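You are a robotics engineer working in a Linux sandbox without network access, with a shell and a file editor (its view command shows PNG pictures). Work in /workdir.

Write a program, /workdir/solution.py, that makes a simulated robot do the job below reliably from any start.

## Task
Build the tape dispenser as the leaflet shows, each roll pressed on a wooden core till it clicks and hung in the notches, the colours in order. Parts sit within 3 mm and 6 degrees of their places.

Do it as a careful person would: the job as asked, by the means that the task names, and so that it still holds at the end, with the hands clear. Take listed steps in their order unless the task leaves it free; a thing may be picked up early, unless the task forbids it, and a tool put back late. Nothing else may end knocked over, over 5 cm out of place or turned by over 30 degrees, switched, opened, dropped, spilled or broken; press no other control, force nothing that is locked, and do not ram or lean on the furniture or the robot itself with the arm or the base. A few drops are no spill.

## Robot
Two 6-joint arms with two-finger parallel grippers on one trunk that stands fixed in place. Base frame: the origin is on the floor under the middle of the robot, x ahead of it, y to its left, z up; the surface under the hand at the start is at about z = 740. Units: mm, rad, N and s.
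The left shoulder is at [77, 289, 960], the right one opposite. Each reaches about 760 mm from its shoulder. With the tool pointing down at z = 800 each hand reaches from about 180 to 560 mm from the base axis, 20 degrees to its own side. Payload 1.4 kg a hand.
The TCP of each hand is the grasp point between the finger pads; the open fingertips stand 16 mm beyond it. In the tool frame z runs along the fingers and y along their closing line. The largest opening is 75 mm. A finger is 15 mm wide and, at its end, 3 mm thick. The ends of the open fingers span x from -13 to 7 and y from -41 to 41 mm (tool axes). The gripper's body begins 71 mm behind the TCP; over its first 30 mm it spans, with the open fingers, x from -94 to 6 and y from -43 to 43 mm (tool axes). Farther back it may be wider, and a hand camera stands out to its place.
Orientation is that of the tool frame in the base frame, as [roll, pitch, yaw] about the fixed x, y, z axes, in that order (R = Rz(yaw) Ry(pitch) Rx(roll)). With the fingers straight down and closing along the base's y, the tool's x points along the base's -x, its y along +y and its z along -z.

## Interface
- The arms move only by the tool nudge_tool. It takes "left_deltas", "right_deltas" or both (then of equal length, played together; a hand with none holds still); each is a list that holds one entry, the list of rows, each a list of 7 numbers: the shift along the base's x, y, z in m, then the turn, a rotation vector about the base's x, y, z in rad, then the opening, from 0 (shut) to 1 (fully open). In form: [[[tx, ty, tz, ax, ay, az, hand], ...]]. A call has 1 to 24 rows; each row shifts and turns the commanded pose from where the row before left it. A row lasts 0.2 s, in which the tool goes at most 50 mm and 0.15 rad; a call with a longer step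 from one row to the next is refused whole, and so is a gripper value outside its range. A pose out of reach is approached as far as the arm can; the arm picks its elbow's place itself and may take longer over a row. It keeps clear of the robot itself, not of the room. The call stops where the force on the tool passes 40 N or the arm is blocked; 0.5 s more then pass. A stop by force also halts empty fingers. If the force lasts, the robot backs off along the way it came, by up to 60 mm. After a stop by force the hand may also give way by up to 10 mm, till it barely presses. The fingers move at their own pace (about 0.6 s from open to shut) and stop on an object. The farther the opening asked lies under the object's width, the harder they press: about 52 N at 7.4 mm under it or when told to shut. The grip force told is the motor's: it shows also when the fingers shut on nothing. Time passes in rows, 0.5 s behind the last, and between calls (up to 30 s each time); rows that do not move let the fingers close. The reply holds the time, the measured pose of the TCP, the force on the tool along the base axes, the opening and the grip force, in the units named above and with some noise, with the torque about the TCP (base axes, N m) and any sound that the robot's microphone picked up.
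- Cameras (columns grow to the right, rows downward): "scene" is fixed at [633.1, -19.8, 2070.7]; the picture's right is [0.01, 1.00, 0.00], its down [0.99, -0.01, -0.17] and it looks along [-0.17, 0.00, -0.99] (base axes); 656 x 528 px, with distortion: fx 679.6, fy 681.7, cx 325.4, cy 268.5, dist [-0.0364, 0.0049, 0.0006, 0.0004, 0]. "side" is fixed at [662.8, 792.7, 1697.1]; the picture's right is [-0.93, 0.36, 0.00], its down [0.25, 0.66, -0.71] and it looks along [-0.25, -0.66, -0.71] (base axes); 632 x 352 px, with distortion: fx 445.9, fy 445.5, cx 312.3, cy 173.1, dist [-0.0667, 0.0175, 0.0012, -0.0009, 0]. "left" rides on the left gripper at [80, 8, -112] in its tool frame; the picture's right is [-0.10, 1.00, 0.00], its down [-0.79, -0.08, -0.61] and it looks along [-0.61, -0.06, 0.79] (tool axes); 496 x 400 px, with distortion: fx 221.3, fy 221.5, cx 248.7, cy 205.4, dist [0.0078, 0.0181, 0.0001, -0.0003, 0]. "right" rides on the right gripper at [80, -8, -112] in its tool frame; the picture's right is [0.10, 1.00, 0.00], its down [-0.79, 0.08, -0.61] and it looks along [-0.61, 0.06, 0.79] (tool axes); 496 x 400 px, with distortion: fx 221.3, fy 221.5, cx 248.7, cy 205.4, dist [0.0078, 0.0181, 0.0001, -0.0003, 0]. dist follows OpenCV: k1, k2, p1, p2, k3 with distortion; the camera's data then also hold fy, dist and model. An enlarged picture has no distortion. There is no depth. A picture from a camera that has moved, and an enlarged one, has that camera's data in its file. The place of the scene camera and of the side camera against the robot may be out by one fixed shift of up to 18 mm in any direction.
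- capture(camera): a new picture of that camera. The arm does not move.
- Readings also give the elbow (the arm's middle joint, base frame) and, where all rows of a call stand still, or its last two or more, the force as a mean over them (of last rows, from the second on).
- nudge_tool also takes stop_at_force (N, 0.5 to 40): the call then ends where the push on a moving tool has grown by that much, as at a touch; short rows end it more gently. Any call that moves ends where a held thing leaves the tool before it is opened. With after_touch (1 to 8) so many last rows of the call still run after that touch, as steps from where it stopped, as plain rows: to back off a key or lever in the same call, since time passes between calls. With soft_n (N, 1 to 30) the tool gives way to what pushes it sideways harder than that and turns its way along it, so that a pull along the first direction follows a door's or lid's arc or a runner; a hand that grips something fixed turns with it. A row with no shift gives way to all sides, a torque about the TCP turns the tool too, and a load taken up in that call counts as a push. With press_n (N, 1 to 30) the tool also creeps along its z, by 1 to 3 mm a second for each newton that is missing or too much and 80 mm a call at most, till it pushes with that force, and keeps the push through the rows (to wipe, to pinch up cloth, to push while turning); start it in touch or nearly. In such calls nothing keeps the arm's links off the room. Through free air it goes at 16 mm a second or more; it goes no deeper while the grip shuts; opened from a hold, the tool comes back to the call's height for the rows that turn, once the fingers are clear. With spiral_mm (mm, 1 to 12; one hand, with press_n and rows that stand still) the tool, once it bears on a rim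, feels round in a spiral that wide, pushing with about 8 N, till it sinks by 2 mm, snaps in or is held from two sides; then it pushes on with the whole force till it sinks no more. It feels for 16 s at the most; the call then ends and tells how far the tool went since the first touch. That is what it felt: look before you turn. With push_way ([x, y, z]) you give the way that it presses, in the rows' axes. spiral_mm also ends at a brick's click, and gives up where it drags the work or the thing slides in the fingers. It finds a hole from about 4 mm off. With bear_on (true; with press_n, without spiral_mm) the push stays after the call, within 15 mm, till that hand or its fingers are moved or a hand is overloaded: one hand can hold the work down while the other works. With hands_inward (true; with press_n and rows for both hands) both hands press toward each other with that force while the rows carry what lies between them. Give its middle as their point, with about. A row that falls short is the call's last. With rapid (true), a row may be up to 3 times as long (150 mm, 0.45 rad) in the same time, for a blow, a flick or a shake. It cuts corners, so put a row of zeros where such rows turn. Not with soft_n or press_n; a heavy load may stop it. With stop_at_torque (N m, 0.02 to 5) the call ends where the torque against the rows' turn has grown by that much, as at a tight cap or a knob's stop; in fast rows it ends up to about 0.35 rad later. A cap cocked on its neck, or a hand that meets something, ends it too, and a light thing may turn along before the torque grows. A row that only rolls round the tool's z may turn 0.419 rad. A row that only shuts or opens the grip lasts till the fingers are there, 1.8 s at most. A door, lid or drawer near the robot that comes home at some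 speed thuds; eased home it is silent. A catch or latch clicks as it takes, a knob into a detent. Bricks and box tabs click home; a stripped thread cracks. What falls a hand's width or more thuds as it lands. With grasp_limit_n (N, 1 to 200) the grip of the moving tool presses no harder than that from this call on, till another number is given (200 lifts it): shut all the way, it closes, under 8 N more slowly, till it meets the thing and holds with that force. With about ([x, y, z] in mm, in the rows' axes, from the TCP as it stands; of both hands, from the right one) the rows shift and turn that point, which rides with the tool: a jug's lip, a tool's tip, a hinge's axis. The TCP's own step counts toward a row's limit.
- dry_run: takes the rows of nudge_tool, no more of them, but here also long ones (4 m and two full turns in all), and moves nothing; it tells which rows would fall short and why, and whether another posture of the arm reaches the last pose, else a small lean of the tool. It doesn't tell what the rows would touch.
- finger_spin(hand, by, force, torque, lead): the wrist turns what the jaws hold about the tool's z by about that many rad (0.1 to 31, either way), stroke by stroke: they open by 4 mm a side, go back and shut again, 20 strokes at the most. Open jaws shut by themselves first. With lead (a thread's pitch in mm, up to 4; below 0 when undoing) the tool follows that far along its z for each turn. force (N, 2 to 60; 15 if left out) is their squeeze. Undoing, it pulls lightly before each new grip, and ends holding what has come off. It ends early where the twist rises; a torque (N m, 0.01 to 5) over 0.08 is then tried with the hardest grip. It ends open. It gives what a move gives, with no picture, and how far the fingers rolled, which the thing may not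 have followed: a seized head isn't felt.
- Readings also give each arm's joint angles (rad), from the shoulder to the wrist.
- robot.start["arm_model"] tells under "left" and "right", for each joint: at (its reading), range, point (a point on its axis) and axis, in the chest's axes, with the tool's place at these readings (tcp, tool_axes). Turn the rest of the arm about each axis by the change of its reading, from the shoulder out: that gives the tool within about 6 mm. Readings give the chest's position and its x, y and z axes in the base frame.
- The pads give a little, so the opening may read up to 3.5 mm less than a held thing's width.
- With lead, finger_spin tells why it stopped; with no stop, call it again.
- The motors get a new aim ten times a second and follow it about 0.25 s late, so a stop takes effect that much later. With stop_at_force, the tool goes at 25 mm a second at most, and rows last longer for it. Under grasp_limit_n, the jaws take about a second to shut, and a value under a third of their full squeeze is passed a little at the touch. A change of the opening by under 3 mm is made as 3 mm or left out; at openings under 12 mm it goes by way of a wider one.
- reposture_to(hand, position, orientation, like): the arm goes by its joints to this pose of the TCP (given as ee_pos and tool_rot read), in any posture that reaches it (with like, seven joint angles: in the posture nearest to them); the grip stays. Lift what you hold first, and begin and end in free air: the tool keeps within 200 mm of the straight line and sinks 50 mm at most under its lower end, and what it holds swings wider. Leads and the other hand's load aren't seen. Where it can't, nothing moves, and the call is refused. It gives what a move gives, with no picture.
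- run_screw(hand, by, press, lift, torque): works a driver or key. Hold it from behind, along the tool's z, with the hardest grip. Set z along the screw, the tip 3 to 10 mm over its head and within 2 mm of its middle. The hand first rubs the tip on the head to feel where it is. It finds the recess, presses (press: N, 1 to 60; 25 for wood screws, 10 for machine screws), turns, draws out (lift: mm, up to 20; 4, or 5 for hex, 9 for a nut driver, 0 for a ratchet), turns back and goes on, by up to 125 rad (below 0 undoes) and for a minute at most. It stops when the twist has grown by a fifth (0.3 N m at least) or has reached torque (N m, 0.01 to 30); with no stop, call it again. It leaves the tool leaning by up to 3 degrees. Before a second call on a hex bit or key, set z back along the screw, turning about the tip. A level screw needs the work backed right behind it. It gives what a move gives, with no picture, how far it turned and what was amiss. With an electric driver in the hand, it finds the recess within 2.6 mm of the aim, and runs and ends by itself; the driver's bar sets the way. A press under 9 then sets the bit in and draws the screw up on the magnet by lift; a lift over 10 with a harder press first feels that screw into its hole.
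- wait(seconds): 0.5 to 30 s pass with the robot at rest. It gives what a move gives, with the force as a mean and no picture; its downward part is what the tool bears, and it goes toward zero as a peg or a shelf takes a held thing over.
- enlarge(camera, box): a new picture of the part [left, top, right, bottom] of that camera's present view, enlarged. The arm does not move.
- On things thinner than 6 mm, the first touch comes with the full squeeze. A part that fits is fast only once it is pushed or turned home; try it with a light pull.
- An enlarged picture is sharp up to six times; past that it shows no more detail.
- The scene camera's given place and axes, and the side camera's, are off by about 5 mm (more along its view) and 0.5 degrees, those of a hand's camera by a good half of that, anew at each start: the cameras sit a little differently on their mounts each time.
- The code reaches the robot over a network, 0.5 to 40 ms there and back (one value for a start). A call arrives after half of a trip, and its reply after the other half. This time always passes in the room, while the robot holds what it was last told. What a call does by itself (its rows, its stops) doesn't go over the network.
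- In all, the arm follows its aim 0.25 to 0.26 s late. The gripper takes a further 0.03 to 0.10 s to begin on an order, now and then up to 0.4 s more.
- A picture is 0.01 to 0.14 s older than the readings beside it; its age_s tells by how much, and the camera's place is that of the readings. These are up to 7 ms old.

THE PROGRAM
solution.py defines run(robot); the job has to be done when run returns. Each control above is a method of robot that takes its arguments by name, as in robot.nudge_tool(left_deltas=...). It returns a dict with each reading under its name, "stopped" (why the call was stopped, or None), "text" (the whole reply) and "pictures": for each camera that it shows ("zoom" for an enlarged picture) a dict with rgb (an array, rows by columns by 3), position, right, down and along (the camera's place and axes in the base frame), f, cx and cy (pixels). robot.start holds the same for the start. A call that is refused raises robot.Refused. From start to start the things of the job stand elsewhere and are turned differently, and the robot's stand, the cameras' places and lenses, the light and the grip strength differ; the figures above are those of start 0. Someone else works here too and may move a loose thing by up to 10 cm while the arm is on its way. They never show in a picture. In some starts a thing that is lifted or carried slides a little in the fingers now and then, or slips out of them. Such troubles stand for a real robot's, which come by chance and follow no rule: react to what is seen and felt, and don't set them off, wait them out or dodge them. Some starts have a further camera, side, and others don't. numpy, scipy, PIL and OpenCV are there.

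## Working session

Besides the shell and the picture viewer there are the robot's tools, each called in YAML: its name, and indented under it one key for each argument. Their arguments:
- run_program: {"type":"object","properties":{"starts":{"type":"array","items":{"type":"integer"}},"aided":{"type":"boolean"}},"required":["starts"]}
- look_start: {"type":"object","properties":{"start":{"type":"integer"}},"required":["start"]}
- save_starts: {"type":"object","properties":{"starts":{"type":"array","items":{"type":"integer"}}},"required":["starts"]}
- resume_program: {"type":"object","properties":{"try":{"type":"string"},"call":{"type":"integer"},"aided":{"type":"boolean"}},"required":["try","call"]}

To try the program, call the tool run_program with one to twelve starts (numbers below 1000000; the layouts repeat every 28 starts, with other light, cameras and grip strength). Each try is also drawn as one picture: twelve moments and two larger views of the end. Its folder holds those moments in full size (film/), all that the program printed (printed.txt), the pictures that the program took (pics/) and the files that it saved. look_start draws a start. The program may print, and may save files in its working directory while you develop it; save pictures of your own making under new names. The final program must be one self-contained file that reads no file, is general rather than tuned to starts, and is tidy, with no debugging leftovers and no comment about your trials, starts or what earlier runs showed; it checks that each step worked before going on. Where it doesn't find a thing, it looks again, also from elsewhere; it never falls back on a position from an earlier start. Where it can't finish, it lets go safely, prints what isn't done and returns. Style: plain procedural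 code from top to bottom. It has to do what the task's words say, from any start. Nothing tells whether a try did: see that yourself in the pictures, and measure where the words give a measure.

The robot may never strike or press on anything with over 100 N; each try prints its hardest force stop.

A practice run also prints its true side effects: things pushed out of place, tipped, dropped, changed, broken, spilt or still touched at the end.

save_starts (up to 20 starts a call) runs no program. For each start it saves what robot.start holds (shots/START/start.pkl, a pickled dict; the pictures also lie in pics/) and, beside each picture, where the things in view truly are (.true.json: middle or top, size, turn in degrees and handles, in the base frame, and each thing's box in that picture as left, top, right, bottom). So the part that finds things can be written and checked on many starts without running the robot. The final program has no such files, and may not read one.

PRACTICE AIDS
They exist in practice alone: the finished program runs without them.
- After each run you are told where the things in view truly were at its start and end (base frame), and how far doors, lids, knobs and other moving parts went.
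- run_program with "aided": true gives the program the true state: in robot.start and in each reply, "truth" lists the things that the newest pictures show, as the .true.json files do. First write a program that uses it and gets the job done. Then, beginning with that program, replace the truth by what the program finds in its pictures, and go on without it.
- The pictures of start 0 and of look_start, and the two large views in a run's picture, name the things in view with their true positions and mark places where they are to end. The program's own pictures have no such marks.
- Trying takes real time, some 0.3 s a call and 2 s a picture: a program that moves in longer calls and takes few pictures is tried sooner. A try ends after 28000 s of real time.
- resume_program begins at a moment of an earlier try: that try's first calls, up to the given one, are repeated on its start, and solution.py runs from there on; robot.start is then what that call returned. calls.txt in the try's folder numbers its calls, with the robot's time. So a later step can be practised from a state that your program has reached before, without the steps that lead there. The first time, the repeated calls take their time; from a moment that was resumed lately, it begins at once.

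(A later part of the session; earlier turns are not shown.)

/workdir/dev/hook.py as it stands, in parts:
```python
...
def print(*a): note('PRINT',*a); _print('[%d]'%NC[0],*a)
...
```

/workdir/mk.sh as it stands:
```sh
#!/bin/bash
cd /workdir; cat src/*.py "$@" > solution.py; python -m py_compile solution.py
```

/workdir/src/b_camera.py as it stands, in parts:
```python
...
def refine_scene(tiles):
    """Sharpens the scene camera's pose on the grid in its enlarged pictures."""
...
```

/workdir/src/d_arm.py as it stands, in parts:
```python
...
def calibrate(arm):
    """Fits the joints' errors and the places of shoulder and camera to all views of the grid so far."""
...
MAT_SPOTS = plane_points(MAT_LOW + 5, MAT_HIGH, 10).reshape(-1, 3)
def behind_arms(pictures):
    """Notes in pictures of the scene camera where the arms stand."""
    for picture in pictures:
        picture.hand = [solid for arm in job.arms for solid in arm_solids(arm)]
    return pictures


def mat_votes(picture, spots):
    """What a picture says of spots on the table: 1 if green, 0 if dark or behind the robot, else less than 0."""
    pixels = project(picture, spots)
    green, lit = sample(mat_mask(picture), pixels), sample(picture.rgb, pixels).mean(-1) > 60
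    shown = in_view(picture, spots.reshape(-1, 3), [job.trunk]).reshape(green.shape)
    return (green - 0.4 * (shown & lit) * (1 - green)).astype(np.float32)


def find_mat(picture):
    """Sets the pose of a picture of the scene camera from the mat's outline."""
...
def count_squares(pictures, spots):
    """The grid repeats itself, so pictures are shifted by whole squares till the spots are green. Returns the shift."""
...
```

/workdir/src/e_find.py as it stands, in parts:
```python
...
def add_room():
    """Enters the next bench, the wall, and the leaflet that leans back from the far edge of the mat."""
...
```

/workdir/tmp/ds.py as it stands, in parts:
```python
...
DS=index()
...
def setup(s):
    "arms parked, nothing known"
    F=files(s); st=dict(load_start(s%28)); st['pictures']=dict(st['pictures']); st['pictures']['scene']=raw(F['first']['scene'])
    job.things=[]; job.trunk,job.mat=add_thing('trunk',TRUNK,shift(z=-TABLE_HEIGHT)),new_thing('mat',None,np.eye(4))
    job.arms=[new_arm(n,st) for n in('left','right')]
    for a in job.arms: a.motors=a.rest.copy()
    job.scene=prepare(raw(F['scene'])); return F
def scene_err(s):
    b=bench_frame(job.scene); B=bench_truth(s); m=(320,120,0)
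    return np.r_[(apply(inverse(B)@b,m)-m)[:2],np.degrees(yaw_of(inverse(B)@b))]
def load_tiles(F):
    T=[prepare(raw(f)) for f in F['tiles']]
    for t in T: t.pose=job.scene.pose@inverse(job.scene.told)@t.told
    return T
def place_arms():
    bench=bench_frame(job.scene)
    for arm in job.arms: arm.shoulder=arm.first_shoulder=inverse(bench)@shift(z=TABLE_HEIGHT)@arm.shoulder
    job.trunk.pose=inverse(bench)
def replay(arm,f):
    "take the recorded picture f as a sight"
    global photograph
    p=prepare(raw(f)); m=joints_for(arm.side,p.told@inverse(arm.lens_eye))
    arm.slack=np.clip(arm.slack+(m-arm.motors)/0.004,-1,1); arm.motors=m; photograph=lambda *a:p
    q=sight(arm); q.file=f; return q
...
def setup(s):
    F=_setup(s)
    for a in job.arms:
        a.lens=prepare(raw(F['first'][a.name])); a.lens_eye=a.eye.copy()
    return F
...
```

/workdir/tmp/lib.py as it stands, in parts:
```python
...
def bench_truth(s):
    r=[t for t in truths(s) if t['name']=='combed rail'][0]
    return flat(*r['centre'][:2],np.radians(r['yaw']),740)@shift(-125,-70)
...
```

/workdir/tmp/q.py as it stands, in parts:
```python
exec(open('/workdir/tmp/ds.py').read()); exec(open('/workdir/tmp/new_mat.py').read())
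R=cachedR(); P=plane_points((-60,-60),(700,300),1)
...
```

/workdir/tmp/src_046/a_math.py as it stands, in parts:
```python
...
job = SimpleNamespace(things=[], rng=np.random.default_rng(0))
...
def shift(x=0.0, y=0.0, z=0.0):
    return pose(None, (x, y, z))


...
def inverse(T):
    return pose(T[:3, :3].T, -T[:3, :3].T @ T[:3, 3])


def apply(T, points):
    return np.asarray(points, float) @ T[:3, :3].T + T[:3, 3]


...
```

```bash
cd /workdir && cat > tmp/reg.py <<'EOF'
import sys
exec(open('/workdir/tmp/ds.py').read())
k=int(sys.argv[1]); wrong=len(sys.argv)>2
S=sorted(DS)[k::2]
if wrong: S=S[::2]
for i,s in enumerate(S):
  try:
    t0=time.process_time()
    F=setup(s); find_mat(job.scene); e0=scene_err(s); t1=time.process_time()-t0
    off=(0,0)
    if wrong:
        off=[(50,0),(0,50),(-50,0),(0,-50)][i%4]; job.scene.pose=shift(*off)@job.scene.pose
    T=load_tiles(F); refine_scene(T); e1=scene_err(s); place_arms(); add_room(); behind_arms(T)
    views=[]; slips=[]
    for arm in job.arms:
        pictures=[]
        for j,f in enumerate(F[arm.name]):
            pictures+=[p for p in [replay(arm,f)] if p.support]
            slip=count_squares(pictures,MAT_SPOTS)
            if slip[:2,3].any():
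                slips.append((arm.name,j,tuple(slip[:2,3])))
                for view in arm.views: view.camera=slip@view.camera
                calibrate(arm); arm.drift=np.zeros(6)
        views+=pictures; arm.motors=arm.rest.copy()
    bare=np.max([mat_votes(v,MAT_SPOTS) for v in views],axis=0)>.5
    sl=count_squares(T,MAT_SPOTS[bare]); job.scene.pose=sl@job.scene.pose
    B=bench_truth(s); es=[(apply(inverse(B),(60,300*a.side,960))-a.shoulder[:3,3])[:2] for a in job.arms]
    e2=scene_err(s); bad=np.abs(e2[:2]).max()>24 or np.abs(es).max()>24
    print('BAD' if bad else 'ok',s,off,'%.1fs'%t1,e0.round(1),e1.round(1),e2.round(1),np.round(es).tolist(),slips,sl[:2,3],[len(a.views) for a in job.arms],flush=True)
  except Exception as ex: print('EXC',s,repr(ex),flush=True)
EOF
export OMP_NUM_THREADS=1 OPENBLAS_NUM_THREADS=1
(timeout 560 python tmp/reg.py 0 > tmp/o0 2>&1 &) ; timeout 560 python tmp/reg.py 1 > tmp/o1 2>&1; sleep 15; cat tmp/o0 tmp/o1 | wc -l; cat tmp/o0 tmp/o1 | grep -v '^ok'; cat tmp/o0 tmp/o1 | grep "'" ; grep -E '^ok (260|1008|1035) ' tmp/o0 tmp/o1
```

```text
86
ok 176 (0, 0) 2.3s [-1.1 12.   3. ] [-1.5 19.2 -0.3] [-1.5 19.2 -0.3] [[-0.0, -3.0], [-3.0, 2.0]] [('left', 0, (np.float64(0.0), np.float64(50.0)))] [0. 0.] [8, 8]
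ok 196 (0, 0) 2.0s [ 5.1  6.3 -0. ] [-0.1  3.8 -0. ] [-0.1  3.8 -0. ] [[5.0, -6.0], [-12.0, 11.0]] [('right', 0, (np.float64(-50.0), np.float64(0.0)))] [0. 0.] [8, 8]
ok 198 (0, 0) 2.0s [11.3 20.1 -0. ] [ 0.9 11.6  0. ] [ 0.9 11.6  0. ] [[-0.0, -3.0], [4.0, -7.0]] [('left', 0, (np.float64(0.0), np.float64(50.0)))] [0. 0.] [8, 8]
ok 202 (0, 0) 2.1s [ -0. -15.   0.] [ 11.3 -11.7   0.1] [ 11.3 -11.7   0.1] [[-1.0, 11.0], [-2.0, 12.0]] [('left', 0, (np.float64(50.0), np.float64(0.0)))] [0. 0.] [8, 8]
ok 235 (0, 0) 2.2s [13.9 20.   1.5] [1.8 3.4 0.3] [1.8 3.4 0.3] [[-2.0, 8.0], [-8.0, 11.0]] [('left', 0, (np.float64(0.0), np.float64(50.0)))] [0. 0.] [8, 8]
ok 240 (0, 0) 2.1s [-10.5  12.5   1.5] [-8.6 13.   0.8] [-8.6 13.   0.8] [[3.0, 3.0], [0.0, 7.0]] [('right', 0, (np.float64(0.0), np.float64(50.0)))] [0. 0.] [8, 8]
ok 418 (0, 0) 2.2s [-8.7  9.6 -0. ] [-14.4   2.    0.2] [-14.4   2.    0.2] [[7.0, -7.0], [7.0, -9.0]] [('left', 0, (np.float64(-50.0), np.float64(0.0)))] [0. 0.] [8, 8]
ok 502 (0, 0) 1.9s [ 7.3  9.6 -0. ] [ 8.4 10.2  0.4] [ 8.4 10.2  0.4] [[7.0, -7.0], [6.0, -8.0]] [('right', 0, (np.float64(0.0), np.float64(50.0)))] [0. 0.] [8, 8]
ok 504 (0, 0) 1.9s [ 9.1  6.3 -0. ] [-0.9 -2.9  0.2] [-0.9 -2.9  0.2] [[4.0, -6.0], [-12.0, 9.0]] [('right', 0, (np.float64(-50.0), np.float64(0.0)))] [0. 0.] [8, 8]
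ok 280 (0, 0) 2.1s [-2.9 14.3 -0. ] [-11.4   5.8  -0.3] [-11.4   5.8  -0.3] [[5.0, -4.0], [-13.0, 10.0]] [('right', 0, (np.float64(-50.0), np.float64(0.0)))] [0. 0.] [8, 10]
ok 320 (0, 0) 2.1s [-14.  -1.   0.] [-16.5  -2.9   0.3] [-16.5  -2.9   0.3] [[0.0, -1.0], [1.0, 12.0]] [('right', 0, (np.float64(-50.0), np.float64(0.0)))] [0. 0.] [8, 8]
ok 422 (0, 0) 2.0s [19.3 28.1 -0. ] [ 8.4 14.4  0.3] [ 8.4 14.4  0.3] [[0.0, -3.0], [4.0, -6.0]] [('left', 0, (np.float64(0.0), np.float64(50.0)))] [0. 0.] [8, 8]
tmp/o1:ok 260 (0, 0) 2.0s [ 7.3  0.1 -0. ] [ 5.4 -0.7  0.1] [ 5.4 -0.7  0.1] [[1.0, -2.0], [-4.0, 3.0]] [] [0. 0.] [8, 8]
```

```bash
cd /workdir && cat tmp/o0 tmp/o1 | awk '{print $2}' > tmp/done.txt && sed -i 's/^if wrong: S=S\[::2\]/if wrong: S=S[::2]\nelse: S=[s for s in S if str(s) not in open("tmp\/done.txt").read().split()]/' tmp/reg.py
export OMP_NUM_THREADS=1 OPENBLAS_NUM_THREADS=1
(timeout 560 python tmp/reg.py 0 > tmp/o2 2>&1 &) ; timeout 560 python tmp/reg.py 1 > tmp/o3 2>&1; sleep 20; cat tmp/o2 tmp/o3 | wc -l; cat tmp/o2 tmp/o3 | grep -v '^ok'; cat tmp/o2 tmp/o3 | grep "'" ; grep -hE '^ok (260|1008|1035) ' tmp/o[0-3]; cat tmp/o[0-3] | grep -vF '[0. 0.] ['
```

```text
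42
ok 1014 (0, 0) 2.0s [0. 5. 0.] [0.2 4.  0.4] [0.2 4.  0.4] [[-1.0, 12.0], [-2.0, 11.0]] [('right', 0, (np.float64(0.0), np.float64(50.0)))] [0. 0.] [8, 8]
ok 1005 (0, 0) 1.9s [19.3  0.1 -0. ] [15.1 -2.2  0.4] [15.1 -2.2  0.4] [[-2.0, 3.0], [8.0, -15.0]] [('right', 0, (np.float64(50.0), np.float64(0.0)))] [0. 0.] [8, 8]
ok 1009 (0, 0) 1.9s [-2.9 -6.1 -0. ] [-3.9 -9.3 -0. ] [-3.9 -9.3 -0. ] [[11.0, -7.0], [7.0, -10.0]] [('left', 0, (np.float64(0.0), np.float64(-50.0)))] [0. 0.] [8, 8]
ok 260 (0, 0) 2.0s [ 7.3  0.1 -0. ] [ 5.4 -0.7  0.1] [ 5.4 -0.7  0.1] [[1.0, -2.0], [-4.0, 3.0]] [] [0. 0.] [8, 8]
ok 1008 (0, 0) 2.2s [-10.9   2.3  -0. ] [-4.1 -3.   0.5] [-4.1 -3.   0.5] [[4.0, -7.0], [-11.0, 9.0]] [] [0. 0.] [8, 8]
ok 1035 (0, 0) 3.0s [ 6. 11.  0.] [14.1  3.  -0.1] [14.1  3.  -0.1] [[-4.0, 17.0], [2.0, -15.0]] [] [0. 0.] [8, 8]
```

```bash
cd /workdir && export OMP_NUM_THREADS=1 OPENBLAS_NUM_THREADS=1
(timeout 550 python tmp/reg.py 0 w > tmp/o4 2>&1 &) ; timeout 550 python tmp/reg.py 1 w > tmp/o5 2>&1; sleep 20; cat tmp/o4 tmp/o5 | wc -l; cat tmp/o4 tmp/o5 | grep -v '^ok' | sed 's/np.float64//g'; head -8 tmp/o4 | sed 's/np.float64//g'
```

```text
64
ok 168 (50, 0) 2.1s [17.1  2.3 -0. ] [-38.3  -1.1   0.2] [11.7 -0.9  0.2] [[3.0, -7.0], [-12.0, 9.0]] [('left', 0, ((-50.0), (0.0))), ('right', 0, ((-50.0), (0.0)))] [-50.   0.] [8, 9]
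ok 174 (0, 50) 2.1s [-12.   5.   0.] [  4.4 -45.1  -0. ] [ 4.4  4.9 -0. ] [[-1.0, 13.0], [-4.0, 10.0]] [('left', 0, ((0.0), (-50.0))), ('right', 0, ((0.0), (-50.0)))] [  0. -50.] [8, 8]
ok 192 (-50, 0) 1.9s [15.3 -2.4 -0. ] [ 56.8 -10.9  -0. ] [  6.8 -10.9  -0. ] [[8.0, -6.0], [4.0, -1.0]] [('left', 1, ((50.0), (0.0))), ('right', 0, ((50.0), (0.0)))] [50.  0.] [8, 8]
ok 196 (0, -50) 1.7s [ 5.1  6.3 -0. ] [-0.1 53.8 -0. ] [-0.1  3.8 -0. ] [[5.0, -5.0], [-12.0, 11.0]] [('left', 0, ((0.0), (50.0))), ('right', 0, ((-50.0), (50.0)))] [ 0. 50.] [8, 8]
ok 200 (50, 0) 1.3s [ 7.3  8.1 -0. ] [-42.5   7.    0.4] [7.5 7.3 0.4] [[8.0, -4.0], [8.0, -7.0]] [('left', 0, ((-50.0), (0.0))), ('right', 0, ((-50.0), (0.0)))] [-50.   0.] [8, 8]
ok 227 (0, 50) 2.1s [  1.1 -10.1  -0. ] [  6.5 -60.9   0. ] [  6.4 -10.9   0. ] [[-6.0, 9.0], [5.0, -6.0]] [('left', 0, ((0.0), (-50.0))), ('right', 0, ((0.0), (-50.0)))] [  0. -50.] [8, 8]
ok 231 (-50, 0) 2.0s [-2.5 14.3 -0. ] [55.6  8.7  0. ] [5.6 8.7 0. ] [[-2.0, -1.0], [6.0, 0.0]] [('left', 0, ((50.0), (0.0))), ('right', 0, ((50.0), (0.0)))] [50.  0.] [8, 8]
ok 235 (0, -50) 1.7s [13.9 20.   1.5] [ 1.5 53.4  0.3] [1.8 3.4 0.3] [[-2.0, 8.0], [-8.0, 11.0]] [('left', 0, ((0.0), (50.0))), ('left', 1, ((0.0), (50.0))), ('right', 0, ((0.0), (50.0)))] [ 0. 50.] [8, 8]
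```

```bash
cd /workdir && ./mk.sh && awk 'length>120' solution.py | wc -l && python -m pyflakes solution.py 2>&1 | head; cp solution.py tmp/solution_048.py; rm -rf tmp/src_048; cp -r src tmp/src_048
```

```text
0
python3.13: No module named pyflakes
```

run_program:
  starts: [1035]

```text
start 1035: the program ran to its end; ended at 1016 s after 541 calls; force stops 0; side effects: none; picture: runs/048_start1035/film.png
truly, at the start (base frame, mm): dispenser base middle [363.0, 171.0, 748.0], turned -84.0 degrees; notched cheek middle [365.0, 467.0, 772.0], turned -90.0 degrees; notched cheek middle [365.0, 431.0, 772.0], turned -90.0 degrees; notched cheek middle [365.0, 395.0, 772.0], turned -90.0 degrees; notched cheek middle [365.0, 359.0, 772.0], turned -90.0 degrees; notched cheek middle [365.0, 323.0, 772.0], turned -90.0 degrees; combed rail middle [255.0, 380.0, 757.0], turned -90.0 degrees; wooden core middle [419.0, -122.0, 754.0], turned 54.0 degrees; wooden core middle [323.0, -108.0, 754.0], turned -2.0 degrees; wooden core middle [186.0, 56.0, 754.0], turned -42.0 degrees; wooden core middle [329.0, -28.0, 761.0], turned -90.0 degrees; red tape roll middle [541.0, -101.0, 747.0], turned -37.0 degrees; yellow tape roll middle [244.0, 252.0, 747.0], turned 117.0 degrees; green tape roll middle [261.0, -12.0, 747.0], turned 68.0 degrees; blue tape roll middle [226.0, 154.0, 747.0], turned -27.0 degrees; leaflet middle [541.0, 190.0, 873.0], turned -90.0 degrees
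truly, at the end (base frame, mm): dispenser base middle [363.0, 171.0, 748.0], turned -84.0 degrees; notched cheek middle [357.0, 228.0, 774.0], turned -84.0 degrees; notched cheek middle [360.0, 200.0, 774.0], turned -83.0 degrees; notched cheek middle [362.0, 171.0, 774.0], turned -84.0 degrees; notched cheek middle [366.0, 142.0, 774.0], turned -84.0 degrees; notched cheek middle [369.0, 113.0, 775.0], turned -84.0 degrees; combed rail middle [330.0, 167.0, 786.0], turned -84.0 degrees; wooden core middle [376.0, 158.0, 786.0], turned -175.0 degrees; wooden core middle [372.0, 186.0, 786.0], turned -174.0 degrees; wooden core middle [379.0, 129.0, 786.0], turned -173.0 degrees; wooden core middle [370.0, 215.0, 786.0], turned 6.0 degrees; red tape roll middle [370.0, 215.0, 786.0], turned 6.0 degrees; yellow tape roll middle [372.0, 186.0, 786.0], turned -174.0 degrees; green tape roll middle [376.0, 158.0, 786.0], turned -175.0 degrees; blue tape roll middle [379.0, 129.0, 786.0], turned 7.0 degrees; thumb nut middle [215.0, -464.0, 747.0], turned -90.0 degrees
the dispenser is built
```

run_program:
  starts: [1036,1037,1038,1039,1040,1041,1042,1043,1044,1045,1046,1047]

```text
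start 1036: the program ran to its end; ended at 1070 s after 589 calls; force stops 0; side effects: none; picture: runs/049_start1036/film.png
truly, at the start (base frame, mm): dispenser base middle [426.0, -74.0, 748.0], turned -136.0 degrees; notched cheek middle [624.0, 108.0, 772.0], turned -135.0 degrees; notched cheek middle [598.0, 82.0, 772.0], turned -135.0 degrees; notched cheek middle [573.0, 57.0, 772.0], turned -135.0 degrees; notched cheek middle [547.0, 31.0, 772.0], turned -135.0 degrees; notched cheek middle [522.0, 6.0, 772.0], turned -135.0 degrees; combed rail middle [484.0, 124.0, 757.0], turned -135.0 degrees; wooden core middle [302.0, 24.0, 754.0], turned 118.0 degrees; wooden core middle [271.0, -331.0, 754.0], turned -2.0 degrees; wooden core middle [377.0, 44.0, 754.0], turned 98.0 degrees; wooden core middle [377.0, 135.0, 754.0], turned 51.0 degrees; red tape roll middle [368.0, -408.0, 747.0], turned 143.0 degrees; yellow tape roll middle [230.0, -55.0, 747.0], turned 105.0 degrees; green tape roll middle [206.0, -292.0, 747.0], turned -139.0 degrees; blue tape roll middle [187.0, -154.0, 747.0], turned -127.0 degrees; leaflet middle [558.0, -210.0, 873.0], turned -136.0 degrees
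truly, at the end (base frame, mm): dispenser base middle [426.0, -74.0, 748.0], turned -136.0 degrees; notched cheek middle [467.0, -34.0, 774.0], turned -136.0 degrees; notched cheek middle [446.0, -54.0, 774.0], turned -137.0 degrees; notched cheek middle [425.0, -74.0, 774.0], turned -137.0 degrees; notched cheek middle [404.0, -94.0, 774.0], turned -136.0 degrees; notched cheek middle [383.0, -113.0, 774.0], turned -136.0 degrees; combed rail middle [403.0, -50.0, 786.0], turned -137.0 degrees; wooden core middle [464.0, -53.0, 786.0], turned -47.0 degrees; wooden core middle [422.0, -93.0, 786.0], turned 133.0 degrees; wooden core middle [444.0, -73.0, 786.0], turned -47.0 degrees; wooden core middle [401.0, -113.0, 786.0], turned -46.0 degrees; red tape roll middle [464.0, -53.0, 786.0], turned 133.0 degrees; yellow tape roll middle [444.0, -73.0, 786.0], turned -47.0 degrees; green tape roll middle [422.0, -93.0, 786.0], turned 133.0 degrees; blue tape roll middle [401.0, -113.0, 786.0], turned 134.0 degrees; leaflet middle [71.0, -693.0, 873.0], turned -135.0 degrees
mishap: the red roll is not where it was
the dispenser is built

start 1037: the program ran to its end; ended at 949 s after 533 calls; force stops 0; side effects: none; picture: runs/049_start1037/film.png
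truly, at the start (base frame, mm): dispenser base middle [491.0, -152.0, 748.0], turned -135.0 degrees; notched cheek middle [694.0, 37.0, 772.0], turned -135.0 degrees; notched cheek middle [669.0, 11.0, 772.0], turned -135.0 degrees; notched cheek middle [643.0, -14.0, 772.0], turned -135.0 degrees; notched cheek middle [618.0, -40.0, 772.0], turned -135.0 degrees; notched cheek middle [593.0, -65.0, 772.0], turned -135.0 degrees; combed rail middle [555.0, 53.0, 757.0], turned -135.0 degrees; wooden core middle [459.0, -419.0, 754.0], turned 142.0 degrees; wooden core middle [370.0, -339.0, 761.0], turned -135.0 degrees; wooden core middle [394.0, -121.0, 754.0], turned -136.0 degrees; wooden core middle [319.0, -288.0, 761.0], turned -135.0 degrees; red tape roll middle [322.0, -445.0, 747.0], turned -75.0 degrees; yellow tape roll middle [335.0, -82.0, 747.0], turned 62.0 degrees; green tape roll middle [255.0, -364.0, 747.0], turned -109.0 degrees; blue tape roll middle [431.0, -18.0, 747.0], turned -145.0 degrees; pink paper block middle [232.0, -475.0, 755.0], turned -136.0 degrees
truly, at the end (base frame, mm): dispenser base middle [490.0, -151.0, 748.0], turned -135.0 degrees; notched cheek middle [531.0, -110.0, 775.0], turned -134.0 degrees; notched cheek middle [510.0, -130.0, 774.0], turned -134.0 degrees; notched cheek middle [490.0, -151.0, 774.0], turned -134.0 degrees; notched cheek middle [470.0, -172.0, 774.0], turned -135.0 degrees; notched cheek middle [450.0, -192.0, 774.0], turned -134.0 degrees; combed rail middle [467.0, -128.0, 786.0], turned -135.0 degrees; wooden core middle [468.0, -190.0, 786.0], turned 135.0 degrees; wooden core middle [508.0, -149.0, 786.0], turned 136.0 degrees; wooden core middle [489.0, -169.0, 786.0], turned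 136.0 degrees; wooden core middle [529.0, -129.0, 786.0], turned 135.0 degrees; red tape roll middle [529.0, -129.0, 786.0], turned 135.0 degrees; yellow tape roll middle [508.0, -149.0, 786.0], turned -44.0 degrees; green tape roll middle [489.0, -169.0, 786.0], turned 136.0 degrees; blue tape roll middle [468.0, -190.0, 786.0], turned 135.0 degrees; pink paper block middle [232.0, -475.0, 755.0], turned -136.0 degrees
the dispenser is built

start 1038: the program ran to its end; ended at 1007 s after 547 calls; force stops 0; side effects: none; picture: runs/049_start1038/film.png
truly, at the start (base frame, mm): dispenser base middle [486.0, -37.0, 748.0], turned -66.0 degrees; notched cheek middle [694.0, 108.0, 772.0], turned -135.0 degrees; notched cheek middle [669.0, 82.0, 772.0], turned -135.0 degrees; notched cheek middle [643.0, 57.0, 772.0], turned -135.0 degrees; notched cheek middle [618.0, 31.0, 772.0], turned -135.0 degrees; notched cheek middle [593.0, 6.0, 772.0], turned -135.0 degrees; combed rail middle [555.0, 124.0, 757.0], turned -135.0 degrees; wooden core middle [424.0, -214.0, 761.0], turned -135.0 degrees; wooden core middle [370.0, -268.0, 761.0], turned -135.0 degrees; wooden core middle [383.0, -123.0, 756.0], turned 85.0 degrees; wooden core middle [364.0, -399.0, 754.0], turned -12.0 degrees; red tape roll middle [287.0, -319.0, 747.0], turned -106.0 degrees; yellow tape roll middle [344.0, 24.0, 747.0], turned 73.0 degrees; green tape roll middle [224.0, -220.0, 747.0], turned -119.0 degrees; blue tape roll middle [299.0, -101.0, 747.0], turned -139.0 degrees; leaflet middle [623.0, -212.0, 873.0], turned -135.0 degrees
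truly, at the end (base frame, mm): dispenser base middle [470.0, -50.0, 748.0], turned -135.0 degrees; notched cheek middle [510.0, -9.0, 775.0], turned -135.0 degrees; notched cheek middle [490.0, -29.0, 774.0], turned -134.0 degrees; notched cheek middle [470.0, -50.0, 774.0], turned -135.0 degrees; notched cheek middle [450.0, -70.0, 774.0], turned -134.0 degrees; notched cheek middle [430.0, -91.0, 774.0], turned -135.0 degrees; combed rail middle [447.0, -27.0, 786.0], turned -134.0 degrees; wooden core middle [509.0, -27.0, 786.0], turned 136.0 degrees; wooden core middle [488.0, -48.0, 786.0], turned 137.0 degrees; wooden core middle [448.0, -89.0, 786.0], turned -44.0 degrees; wooden core middle [469.0, -69.0, 786.0], turned -44.0 degrees; red tape roll middle [509.0, -27.0, 786.0], turned 136.0 degrees; yellow tape roll middle [488.0, -48.0, 786.0], turned -43.0 degrees; green tape roll middle [469.0, -69.0, 786.0], turned 136.0 degrees; blue tape roll middle [448.0, -89.0, 786.0], turned 136.0 degrees; green paper block middle [163.0, -451.0, 755.0], turned -136.0 degrees
the dispenser is built

start 1039: the program ran to its end; ended at 1018 s after 591 calls; force stops 0; side effects: none; picture: runs/049_start1039/film.png
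truly, at the start (base frame, mm): dispenser base middle [497.0, -149.0, 748.0], turned -138.0 degrees; notched cheek middle [694.0, 37.0, 772.0], turned -135.0 degrees; notched cheek middle [669.0, 11.0, 772.0], turned -135.0 degrees; notched cheek middle [643.0, -14.0, 772.0], turned -135.0 degrees; notched cheek middle [618.0, -40.0, 772.0], turned -135.0 degrees; notched cheek middle [593.0, -65.0, 772.0], turned -135.0 degrees; combed rail middle [555.0, 53.0, 757.0], turned -135.0 degrees; wooden core middle [430.0, -453.0, 754.0], turned 8.0 degrees; wooden core middle [278.0, -150.0, 754.0], turned -42.0 degrees; wooden core middle [358.0, -129.0, 754.0], turned -78.0 degrees; wooden core middle [298.0, -82.0, 754.0], turned 162.0 degrees; red tape roll middle [301.0, -416.0, 747.0], turned 3.0 degrees; yellow tape roll middle [423.0, -20.0, 747.0], turned -98.0 degrees; green tape roll middle [261.0, -330.0, 747.0], turned -160.0 degrees; blue tape roll middle [221.0, -208.0, 747.0], turned -115.0 degrees; leaflet middle [623.0, -283.0, 873.0], turned -135.0 degrees
truly, at the end (base frame, mm): dispenser base middle [485.0, -122.0, 748.0], turned -138.0 degrees; notched cheek middle [528.0, -82.0, 774.0], turned -138.0 degrees; notched cheek middle [506.0, -102.0, 774.0], turned -138.0 degrees; notched cheek middle [485.0, -122.0, 774.0], turned -138.0 degrees; notched cheek middle [464.0, -141.0, 774.0], turned -138.0 degrees; notched cheek middle [442.0, -160.0, 775.0], turned -138.0 degrees; combed rail middle [463.0, -97.0, 786.0], turned -138.0 degrees; wooden core middle [461.0, -159.0, 786.0], turned -49.0 degrees; wooden core middle [504.0, -120.0, 786.0], turned 132.0 degrees; wooden core middle [482.0, -140.0, 786.0], turned 132.0 degrees; wooden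 core middle [525.0, -101.0, 786.0], turned -48.0 degrees; red tape roll middle [525.0, -101.0, 786.0], turned -48.0 degrees; yellow tape roll middle [504.0, -120.0, 786.0], turned 132.0 degrees; green tape roll middle [482.0, -140.0, 786.0], turned 132.0 degrees; blue tape roll middle [461.0, -159.0, 786.0], turned 131.0 degrees; pink paper block middle [232.0, -475.0, 755.0], turned -136.0 degrees
mishap: the base is not where it was
the dispenser is built

start 1040: the program ran to its end; ended at 1153 s after 642 calls; force stops 0; side effects: none; picture: runs/049_start1040/film.png
truly, at the start (base frame, mm): dispenser base middle [451.0, -63.0, 748.0], turned 146.0 degrees; notched cheek middle [694.0, 107.0, 772.0], turned -135.0 degrees; notched cheek middle [669.0, 82.0, 772.0], turned -135.0 degrees; notched cheek middle [643.0, 57.0, 772.0], turned -135.0 degrees; notched cheek middle [618.0, 31.0, 772.0], turned -135.0 degrees; notched cheek middle [593.0, 6.0, 772.0], turned -135.0 degrees; combed rail middle [555.0, 124.0, 757.0], turned -135.0 degrees; wooden core middle [450.0, -438.0, 754.0], turned 75.0 degrees; wooden core middle [404.0, -393.0, 754.0], turned -53.0 degrees; wooden core middle [249.0, -81.0, 754.0], turned 171.0 degrees; wooden core middle [297.0, -190.0, 756.0], turned -140.0 degrees; red tape roll middle [281.0, -339.0, 747.0], turned -127.0 degrees; yellow tape roll middle [325.0, -113.0, 747.0], turned -134.0 degrees; green tape roll middle [233.0, -267.0, 747.0], turned -135.0 degrees; blue tape roll middle [207.0, -141.0, 747.0], turned -105.0 degrees; leaflet middle [623.0, -213.0, 873.0], turned -135.0 degrees
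truly, at the end (base frame, mm): dispenser base middle [461.0, -60.0, 748.0], turned -135.0 degrees; notched cheek middle [502.0, -19.0, 774.0], turned -135.0 degrees; notched cheek middle [482.0, -40.0, 774.0], turned -135.0 degrees; notched cheek middle [461.0, -60.0, 774.0], turned -135.0 degrees; notched cheek middle [440.0, -80.0, 774.0], turned -135.0 degrees; notched cheek middle [420.0, -100.0, 775.0], turned -135.0 degrees; combed rail middle [438.0, -36.0, 786.0], turned -135.0 degrees; wooden core middle [438.0, -99.0, 786.0], turned -46.0 degrees; wooden core middle [459.0, -78.0, 786.0], turned 134.0 degrees; wooden core middle [501.0, -38.0, 786.0], turned -45.0 degrees; wooden core middle [479.0, -58.0, 786.0], turned 134.0 degrees; red tape roll middle [501.0, -38.0, 786.0], turned 135.0 degrees; yellow tape roll middle [479.0, -58.0, 786.0], turned 134.0 degrees; green tape roll middle [459.0, -78.0, 786.0], turned 134.0 degrees; blue tape roll middle [438.0, -99.0, 786.0], turned 134.0 degrees; green paper block middle [163.0, -451.0, 755.0], turned -136.0 degrees
mishap: the core is not where it was
the dispenser is built

start 1041: the program ran to its end; ended at 1039 s after 562 calls; force stops 0; side effects: none; picture: runs/049_start1041/film.png
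truly, at the start (base frame, mm): dispenser base middle [497.0, -88.0, 748.0], turned -146.0 degrees; notched cheek middle [694.0, 107.0, 772.0], turned -135.0 degrees; notched cheek middle [669.0, 82.0, 772.0], turned -135.0 degrees; notched cheek middle [643.0, 57.0, 772.0], turned -135.0 degrees; notched cheek middle [618.0, 31.0, 772.0], turned -135.0 degrees; notched cheek middle [593.0, 6.0, 772.0], turned -135.0 degrees; combed rail middle [555.0, 124.0, 757.0], turned -135.0 degrees; wooden core middle [424.0, -214.0, 761.0], turned -135.0 degrees; wooden core middle [355.0, -307.0, 755.0], turned 157.0 degrees; wooden core middle [454.0, 65.0, 754.0], turned 180.0 degrees; wooden core middle [347.0, -95.0, 754.0], turned -152.0 degrees; red tape roll middle [458.0, -433.0, 747.0], turned -61.0 degrees; yellow tape roll middle [404.0, -16.0, 747.0], turned -170.0 degrees; green tape roll middle [209.0, -203.0, 747.0], turned -120.0 degrees; blue tape roll middle [296.0, -21.0, 747.0], turned -4.0 degrees; pink paper block middle [232.0, -404.0, 755.0], turned -136.0 degrees
truly, at the end (base frame, mm): dispenser base middle [496.0, -88.0, 748.0], turned -146.0 degrees; notched cheek middle [544.0, -55.0, 774.0], turned -146.0 degrees; notched cheek middle [520.0, -71.0, 774.0], turned -146.0 degrees; notched cheek middle [497.0, -88.0, 774.0], turned -146.0 degrees; notched cheek middle [473.0, -104.0, 774.0], turned -146.0 degrees; notched cheek middle [449.0, -120.0, 774.0], turned -146.0 degrees; combed rail middle [478.0, -60.0, 786.0], turned -146.0 degrees; wooden core middle [538.0, -73.0, 786.0], turned -56.0 degrees; wooden core middle [491.0, -106.0, 786.0], turned -57.0 degrees; wooden core middle [467.0, -122.0, 786.0], turned -56.0 degrees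; wooden core middle [515.0, -89.0, 786.0], turned 125.0 degrees; red tape roll middle [538.0, -73.0, 786.0], turned -57.0 degrees; yellow tape roll middle [515.0, -89.0, 786.0], turned -55.0 degrees; green tape roll middle [491.0, -106.0, 786.0], turned 123.0 degrees; blue tape roll middle [467.0, -122.0, 786.0], turned 124.0 degrees; green paper block middle [163.0, -451.0, 755.0], turned -136.0 degrees
the dispenser is built

start 1042: the program ran to its end; ended at 1098 s after 626 calls; force stops 0; side effects: none; picture: runs/049_start1042/film.png
truly, at the start (base frame, mm): dispenser base middle [505.0, -60.0, 748.0], turned -90.0 degrees; notched cheek middle [515.0, 217.0, 772.0], turned -90.0 degrees; notched cheek middle [515.0, 181.0, 772.0], turned -90.0 degrees; notched cheek middle [515.0, 145.0, 772.0], turned -90.0 degrees; notched cheek middle [515.0, 109.0, 772.0], turned -90.0 degrees; notched cheek middle [515.0, 73.0, 772.0], turned -90.0 degrees; combed rail middle [405.0, 130.0, 757.0], turned -90.0 degrees; wooden core middle [462.0, -167.0, 756.0], turned -24.0 degrees; wooden core middle [356.0, -1.0, 754.0], turned -81.0 degrees; wooden core middle [331.0, 91.0, 754.0], turned -62.0 degrees; wooden core middle [518.0, -371.0, 754.0], turned 131.0 degrees; red tape roll middle [408.0, -83.0, 747.0], turned 84.0 degrees; yellow tape roll middle [373.0, -194.0, 747.0], turned -19.0 degrees; green tape roll middle [676.0, -376.0, 747.0], turned -156.0 degrees; blue tape roll middle [358.0, -273.0, 747.0], turned -125.0 degrees; front cover middle [397.0, -554.0, 755.0], turned -89.0 degrees
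truly, at the end (base frame, mm): dispenser base middle [504.0, -60.0, 748.0], turned -90.0 degrees; notched cheek middle [504.0, -2.0, 774.0], turned -90.0 degrees; notched cheek middle [504.0, -31.0, 774.0], turned -90.0 degrees; notched cheek middle [504.0, -60.0, 774.0], turned -90.0 degrees; notched cheek middle [504.0, -89.0, 774.0], turned -90.0 degrees; notched cheek middle [504.0, -118.0, 774.0], turned -90.0 degrees; combed rail middle [471.0, -60.0, 786.0], turned -90.0 degrees; wooden core middle [516.0, -103.0, 786.0], turned 0.0 degrees; wooden core middle [516.0, -17.0, 786.0], turned 180.0 degrees; wooden core middle [516.0, -46.0, 786.0], turned -179.0 degrees; wooden core middle [516.0, -74.0, 786.0], turned 0.0 degrees; red tape roll middle [516.0, -17.0, 786.0], turned 0.0 degrees; yellow tape roll middle [516.0, -46.0, 786.0], turned -179.0 degrees; green tape roll middle [516.0, -74.0, 786.0], turned 180.0 degrees; blue tape roll middle [516.0, -103.0, 786.0], turned 0.0 degrees; front cover middle [397.0, -554.0, 755.0], turned -89.0 degrees
mishap: the core is not where it was
the dispenser is built

start 1043: the program ran to its end; ended at 1232 s after 659 calls; force stops 0; side effects: none; picture: runs/049_start1043/film.png
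truly, at the start (base frame, mm): dispenser base middle [436.0, 92.0, 748.0], turned -36.0 degrees; notched cheek middle [694.0, 178.0, 772.0], turned -135.0 degrees; notched cheek middle [669.0, 153.0, 772.0], turned -135.0 degrees; notched cheek middle [643.0, 127.0, 772.0], turned -135.0 degrees; notched cheek middle [618.0, 102.0, 772.0], turned -135.0 degrees; notched cheek middle [593.0, 76.0, 772.0], turned -135.0 degrees; combed rail middle [555.0, 194.0, 757.0], turned -135.0 degrees; wooden core middle [549.0, -5.0, 754.0], turned -32.0 degrees; wooden core middle [414.0, -322.0, 754.0], turned -95.0 degrees; wooden core middle [402.0, -62.0, 754.0], turned -8.0 degrees; wooden core middle [329.0, 51.0, 754.0], turned -102.0 degrees; red tape roll middle [302.0, -235.0, 747.0], turned -119.0 degrees; yellow tape roll middle [287.0, -16.0, 747.0], turned -125.0 degrees; green tape roll middle [374.0, -394.0, 747.0], turned 148.0 degrees; blue tape roll middle [234.0, -84.0, 747.0], turned -121.0 degrees; pink paper block middle [232.0, -333.0, 755.0], turned -136.0 degrees
truly, at the end (base frame, mm): dispenser base middle [436.0, 92.0, 748.0], turned -36.0 degrees; notched cheek middle [389.0, 125.0, 774.0], turned -36.0 degrees; notched cheek middle [412.0, 108.0, 774.0], turned -36.0 degrees; notched cheek middle [436.0, 92.0, 774.0], turned -36.0 degrees; notched cheek middle [459.0, 74.0, 774.0], turned -36.0 degrees; notched cheek middle [482.0, 57.0, 774.0], turned -36.0 degrees; combed rail middle [416.0, 65.0, 786.0], turned -36.0 degrees; wooden core middle [455.0, 93.0, 786.0], turned 53.0 degrees; wooden core middle [478.0, 75.0, 786.0], turned -126.0 degrees; wooden core middle [408.0, 127.0, 786.0], turned 54.0 degrees; wooden core middle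 [432.0, 110.0, 786.0], turned -126.0 degrees; red tape roll middle [408.0, 127.0, 786.0], turned 54.0 degrees; yellow tape roll middle [432.0, 110.0, 786.0], turned 54.0 degrees; green tape roll middle [455.0, 93.0, 786.0], turned 54.0 degrees; blue tape roll middle [478.0, 75.0, 786.0], turned -126.0 degrees; leaflet middle [142.0, -623.0, 873.0], turned -135.0 degrees
mishap: the core is not where it was
the dispenser is built

start 1044: the program ran to its end; ended at 1030 s after 557 calls; force stops 0; side effects: none; picture: runs/049_start1044/film.png
truly, at the start (base frame, mm): dispenser base middle [483.0, -88.0, 748.0], turned -135.0 degrees; notched cheek middle [694.0, 107.0, 772.0], turned -135.0 degrees; notched cheek middle [669.0, 82.0, 772.0], turned -135.0 degrees; notched cheek middle [643.0, 57.0, 772.0], turned -135.0 degrees; notched cheek middle [618.0, 31.0, 772.0], turned -135.0 degrees; notched cheek middle [593.0, 6.0, 772.0], turned -135.0 degrees; combed rail middle [555.0, 124.0, 757.0], turned -135.0 degrees; wooden core middle [340.0, -24.0, 754.0], turned -115.0 degrees; wooden core middle [386.0, 49.0, 754.0], turned -137.0 degrees; wooden core middle [286.0, -200.0, 756.0], turned 146.0 degrees; wooden core middle [467.0, 26.0, 754.0], turned 35.0 degrees; red tape roll middle [321.0, -359.0, 747.0], turned -178.0 degrees; yellow tape roll middle [438.0, 97.0, 747.0], turned 161.0 degrees; green tape roll middle [206.0, -249.0, 747.0], turned -131.0 degrees; blue tape roll middle [281.0, -66.0, 747.0], turned -112.0 degrees; leaflet middle [628.0, -194.0, 873.0], turned -132.0 degrees
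truly, at the end (base frame, mm): dispenser base middle [483.0, -88.0, 748.0], turned -135.0 degrees; notched cheek middle [524.0, -47.0, 774.0], turned -135.0 degrees; notched cheek middle [504.0, -68.0, 774.0], turned -135.0 degrees; notched cheek middle [483.0, -88.0, 774.0], turned -135.0 degrees; notched cheek middle [463.0, -108.0, 774.0], turned -135.0 degrees; notched cheek middle [442.0, -129.0, 774.0], turned -135.0 degrees; combed rail middle [460.0, -65.0, 786.0], turned -135.0 degrees; wooden core middle [522.0, -66.0, 786.0], turned 135.0 degrees; wooden core middle [501.0, -86.0, 786.0], turned -45.0 degrees; wooden core middle [461.0, -128.0, 786.0], turned 135.0 degrees; wooden core middle [481.0, -107.0, 786.0], turned 135.0 degrees; red tape roll middle [522.0, -66.0, 786.0], turned 135.0 degrees; yellow tape roll middle [501.0, -86.0, 786.0], turned -45.0 degrees; green tape roll middle [481.0, -107.0, 786.0], turned 135.0 degrees; blue tape roll middle [461.0, -128.0, 786.0], turned 135.0 degrees; green paper block middle [163.0, -451.0, 755.0], turned -136.0 degrees
mishap: the green roll is not where it was
the dispenser is built

start 1045: the program ran to its end; ended at 1190 s after 640 calls; force stops 0; side effects: none; picture: runs/049_start1045/film.png
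truly, at the start (base frame, mm): dispenser base middle [544.0, 66.0, 748.0], turned 123.0 degrees; notched cheek middle [730.0, 214.0, 772.0], turned -135.0 degrees; notched cheek middle [704.0, 188.0, 772.0], turned -135.0 degrees; notched cheek middle [679.0, 163.0, 772.0], turned -135.0 degrees; notched cheek middle [653.0, 137.0, 772.0], turned -135.0 degrees; notched cheek middle [628.0, 112.0, 772.0], turned -135.0 degrees; combed rail middle [590.0, 230.0, 757.0], turned -135.0 degrees; wooden core middle [459.0, -108.0, 761.0], turned -135.0 degrees; wooden core middle [399.0, -328.0, 754.0], turned 26.0 degrees; wooden core middle [326.0, -151.0, 754.0], turned 149.0 degrees; wooden core middle [348.0, -266.0, 754.0], turned 117.0 degrees; red tape roll middle [502.0, -44.0, 747.0], turned -46.0 degrees; yellow tape roll middle [381.0, 33.0, 747.0], turned 130.0 degrees; green tape roll middle [354.0, 114.0, 747.0], turned -18.0 degrees; blue tape roll middle [259.0, -15.0, 747.0], turned -130.0 degrees; pink paper block middle [268.0, -298.0, 755.0], turned -136.0 degrees
truly, at the end (base frame, mm): dispenser base middle [498.0, 49.0, 748.0], turned -165.0 degrees; notched cheek middle [554.0, 63.0, 775.0], turned -165.0 degrees; notched cheek middle [526.0, 56.0, 774.0], turned -165.0 degrees; notched cheek middle [498.0, 49.0, 774.0], turned -165.0 degrees; notched cheek middle [470.0, 41.0, 774.0], turned -165.0 degrees; notched cheek middle [442.0, 34.0, 775.0], turned -165.0 degrees; combed rail middle [489.0, 80.0, 786.0], turned -165.0 degrees; wooden core middle [543.0, 48.0, 786.0], turned 105.0 degrees; wooden core middle [459.0, 25.0, 786.0], turned -75.0 degrees; wooden core middle [515.0, 41.0, 786.0], turned -75.0 degrees; wooden core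 middle [486.0, 33.0, 786.0], turned -75.0 degrees; red tape roll middle [543.0, 48.0, 786.0], turned 105.0 degrees; yellow tape roll middle [515.0, 41.0, 786.0], turned -75.0 degrees; green tape roll middle [486.0, 33.0, 786.0], turned 105.0 degrees; blue tape roll middle [459.0, 25.0, 786.0], turned -75.0 degrees; leaflet middle [177.0, -587.0, 873.0], turned -135.0 degrees
mishap: the core is not where it was
the dispenser is built

start 1046: the program ran to its end; ended at 1008 s after 582 calls; force stops 0; side effects: none; picture: runs/049_start1046/film.png
truly, at the start (base frame, mm): dispenser base middle [519.0, 19.0, 748.0], turned -95.0 degrees; notched cheek middle [515.0, 317.0, 772.0], turned -90.0 degrees; notched cheek middle [515.0, 281.0, 772.0], turned -90.0 degrees; notched cheek middle [515.0, 245.0, 772.0], turned -90.0 degrees; notched cheek middle [515.0, 209.0, 772.0], turned -90.0 degrees; notched cheek middle [515.0, 173.0, 772.0], turned -90.0 degrees; combed rail middle [405.0, 230.0, 757.0], turned -90.0 degrees; wooden core middle [550.0, -298.0, 754.0], turned 170.0 degrees; wooden core middle [411.0, 19.0, 754.0], turned 108.0 degrees; wooden core middle [559.0, -220.0, 754.0], turned 147.0 degrees; wooden core middle [398.0, 78.0, 754.0], turned 77.0 degrees; red tape roll middle [364.0, -83.0, 747.0], turned -88.0 degrees; yellow tape roll middle [335.0, 14.0, 747.0], turned -82.0 degrees; green tape roll middle [650.0, -234.0, 747.0], turned -29.0 degrees; blue tape roll middle [420.0, -211.0, 747.0], turned -56.0 degrees; leaflet middle [691.0, 40.0, 873.0], turned -90.0 degrees
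truly, at the end (base frame, mm): dispenser base middle [519.0, 19.0, 748.0], turned -95.0 degrees; notched cheek middle [525.0, 77.0, 774.0], turned -95.0 degrees; notched cheek middle [522.0, 48.0, 774.0], turned -95.0 degrees; notched cheek middle [520.0, 19.0, 774.0], turned -95.0 degrees; notched cheek middle [517.0, -9.0, 775.0], turned -95.0 degrees; notched cheek middle [515.0, -39.0, 774.0], turned -96.0 degrees; combed rail middle [487.0, 22.0, 786.0], turned -95.0 degrees; wooden core middle [533.0, 33.0, 786.0], turned -4.0 degrees; wooden core middle [535.0, 61.0, 786.0], turned -5.0 degrees; wooden core middle [528.0, -26.0, 786.0], turned -7.0 degrees; wooden core middle [531.0, 4.0, 786.0], turned -6.0 degrees; red tape roll middle [535.0, 61.0, 786.0], turned 175.0 degrees; yellow tape roll middle [533.0, 33.0, 786.0], turned 176.0 degrees; green tape roll middle [531.0, 4.0, 786.0], turned 175.0 degrees; blue tape roll middle [528.0, -26.0, 786.0], turned 173.0 degrees; orange paper block middle [385.0, -535.0, 755.0], turned -91.0 degrees
the dispenser is built

start 1047: the program ran to its end; ended at 1299 s after 719 calls; force stops 0; side effects: none; picture: runs/049_start1047/film.png
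truly, at the start (base frame, mm): dispenser base middle [480.0, 84.0, 748.0], turned -125.0 degrees; notched cheek middle [730.0, 214.0, 772.0], turned -135.0 degrees; notched cheek middle [704.0, 188.0, 772.0], turned -135.0 degrees; notched cheek middle [679.0, 163.0, 772.0], turned -135.0 degrees; notched cheek middle [653.0, 137.0, 772.0], turned -135.0 degrees; notched cheek middle [628.0, 112.0, 772.0], turned -135.0 degrees; combed rail middle [590.0, 230.0, 757.0], turned -135.0 degrees; wooden core middle [332.0, -83.0, 756.0], turned 55.0 degrees; wooden core middle [533.0, -41.0, 754.0], turned 38.0 degrees; wooden core middle [542.0, 279.0, 754.0], turned 102.0 degrees; wooden core middle [470.0, -311.0, 754.0], turned 165.0 degrees; red tape roll middle [344.0, -222.0, 747.0], turned -160.0 degrees; yellow tape roll middle [384.0, 139.0, 747.0], turned -152.0 degrees; green tape roll middle [235.0, -139.0, 747.0], turned -160.0 degrees; blue tape roll middle [300.0, 3.0, 747.0], turned -157.0 degrees; pink paper block middle [268.0, -298.0, 755.0], turned -136.0 degrees
truly, at the end (base frame, mm): dispenser base middle [477.0, 85.0, 748.0], turned -125.0 degrees; notched cheek middle [510.0, 133.0, 774.0], turned -125.0 degrees; notched cheek middle [493.0, 109.0, 774.0], turned -125.0 degrees; notched cheek middle [477.0, 85.0, 774.0], turned -125.0 degrees; notched cheek middle [460.0, 61.0, 774.0], turned -125.0 degrees; notched cheek middle [443.0, 38.0, 774.0], turned -125.0 degrees; combed rail middle [450.0, 104.0, 786.0], turned -125.0 degrees; wooden core middle [494.0, 90.0, 786.0], turned 145.0 degrees; wooden core middle [478.0, 66.0, 786.0], turned -35.0 degrees; wooden core middle [511.0, 113.0, 786.0], turned -35.0 degrees; wooden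 core middle [462.0, 42.0, 786.0], turned -35.0 degrees; red tape roll middle [511.0, 113.0, 786.0], turned -35.0 degrees; yellow tape roll middle [494.0, 90.0, 786.0], turned -35.0 degrees; green tape roll middle [478.0, 66.0, 786.0], turned -35.0 degrees; blue tape roll middle [462.0, 42.0, 786.0], turned 145.0 degrees; leaflet middle [178.0, -587.0, 873.0], turned -135.0 degrees
mishap: the red roll is not where it was
the dispenser is built
```

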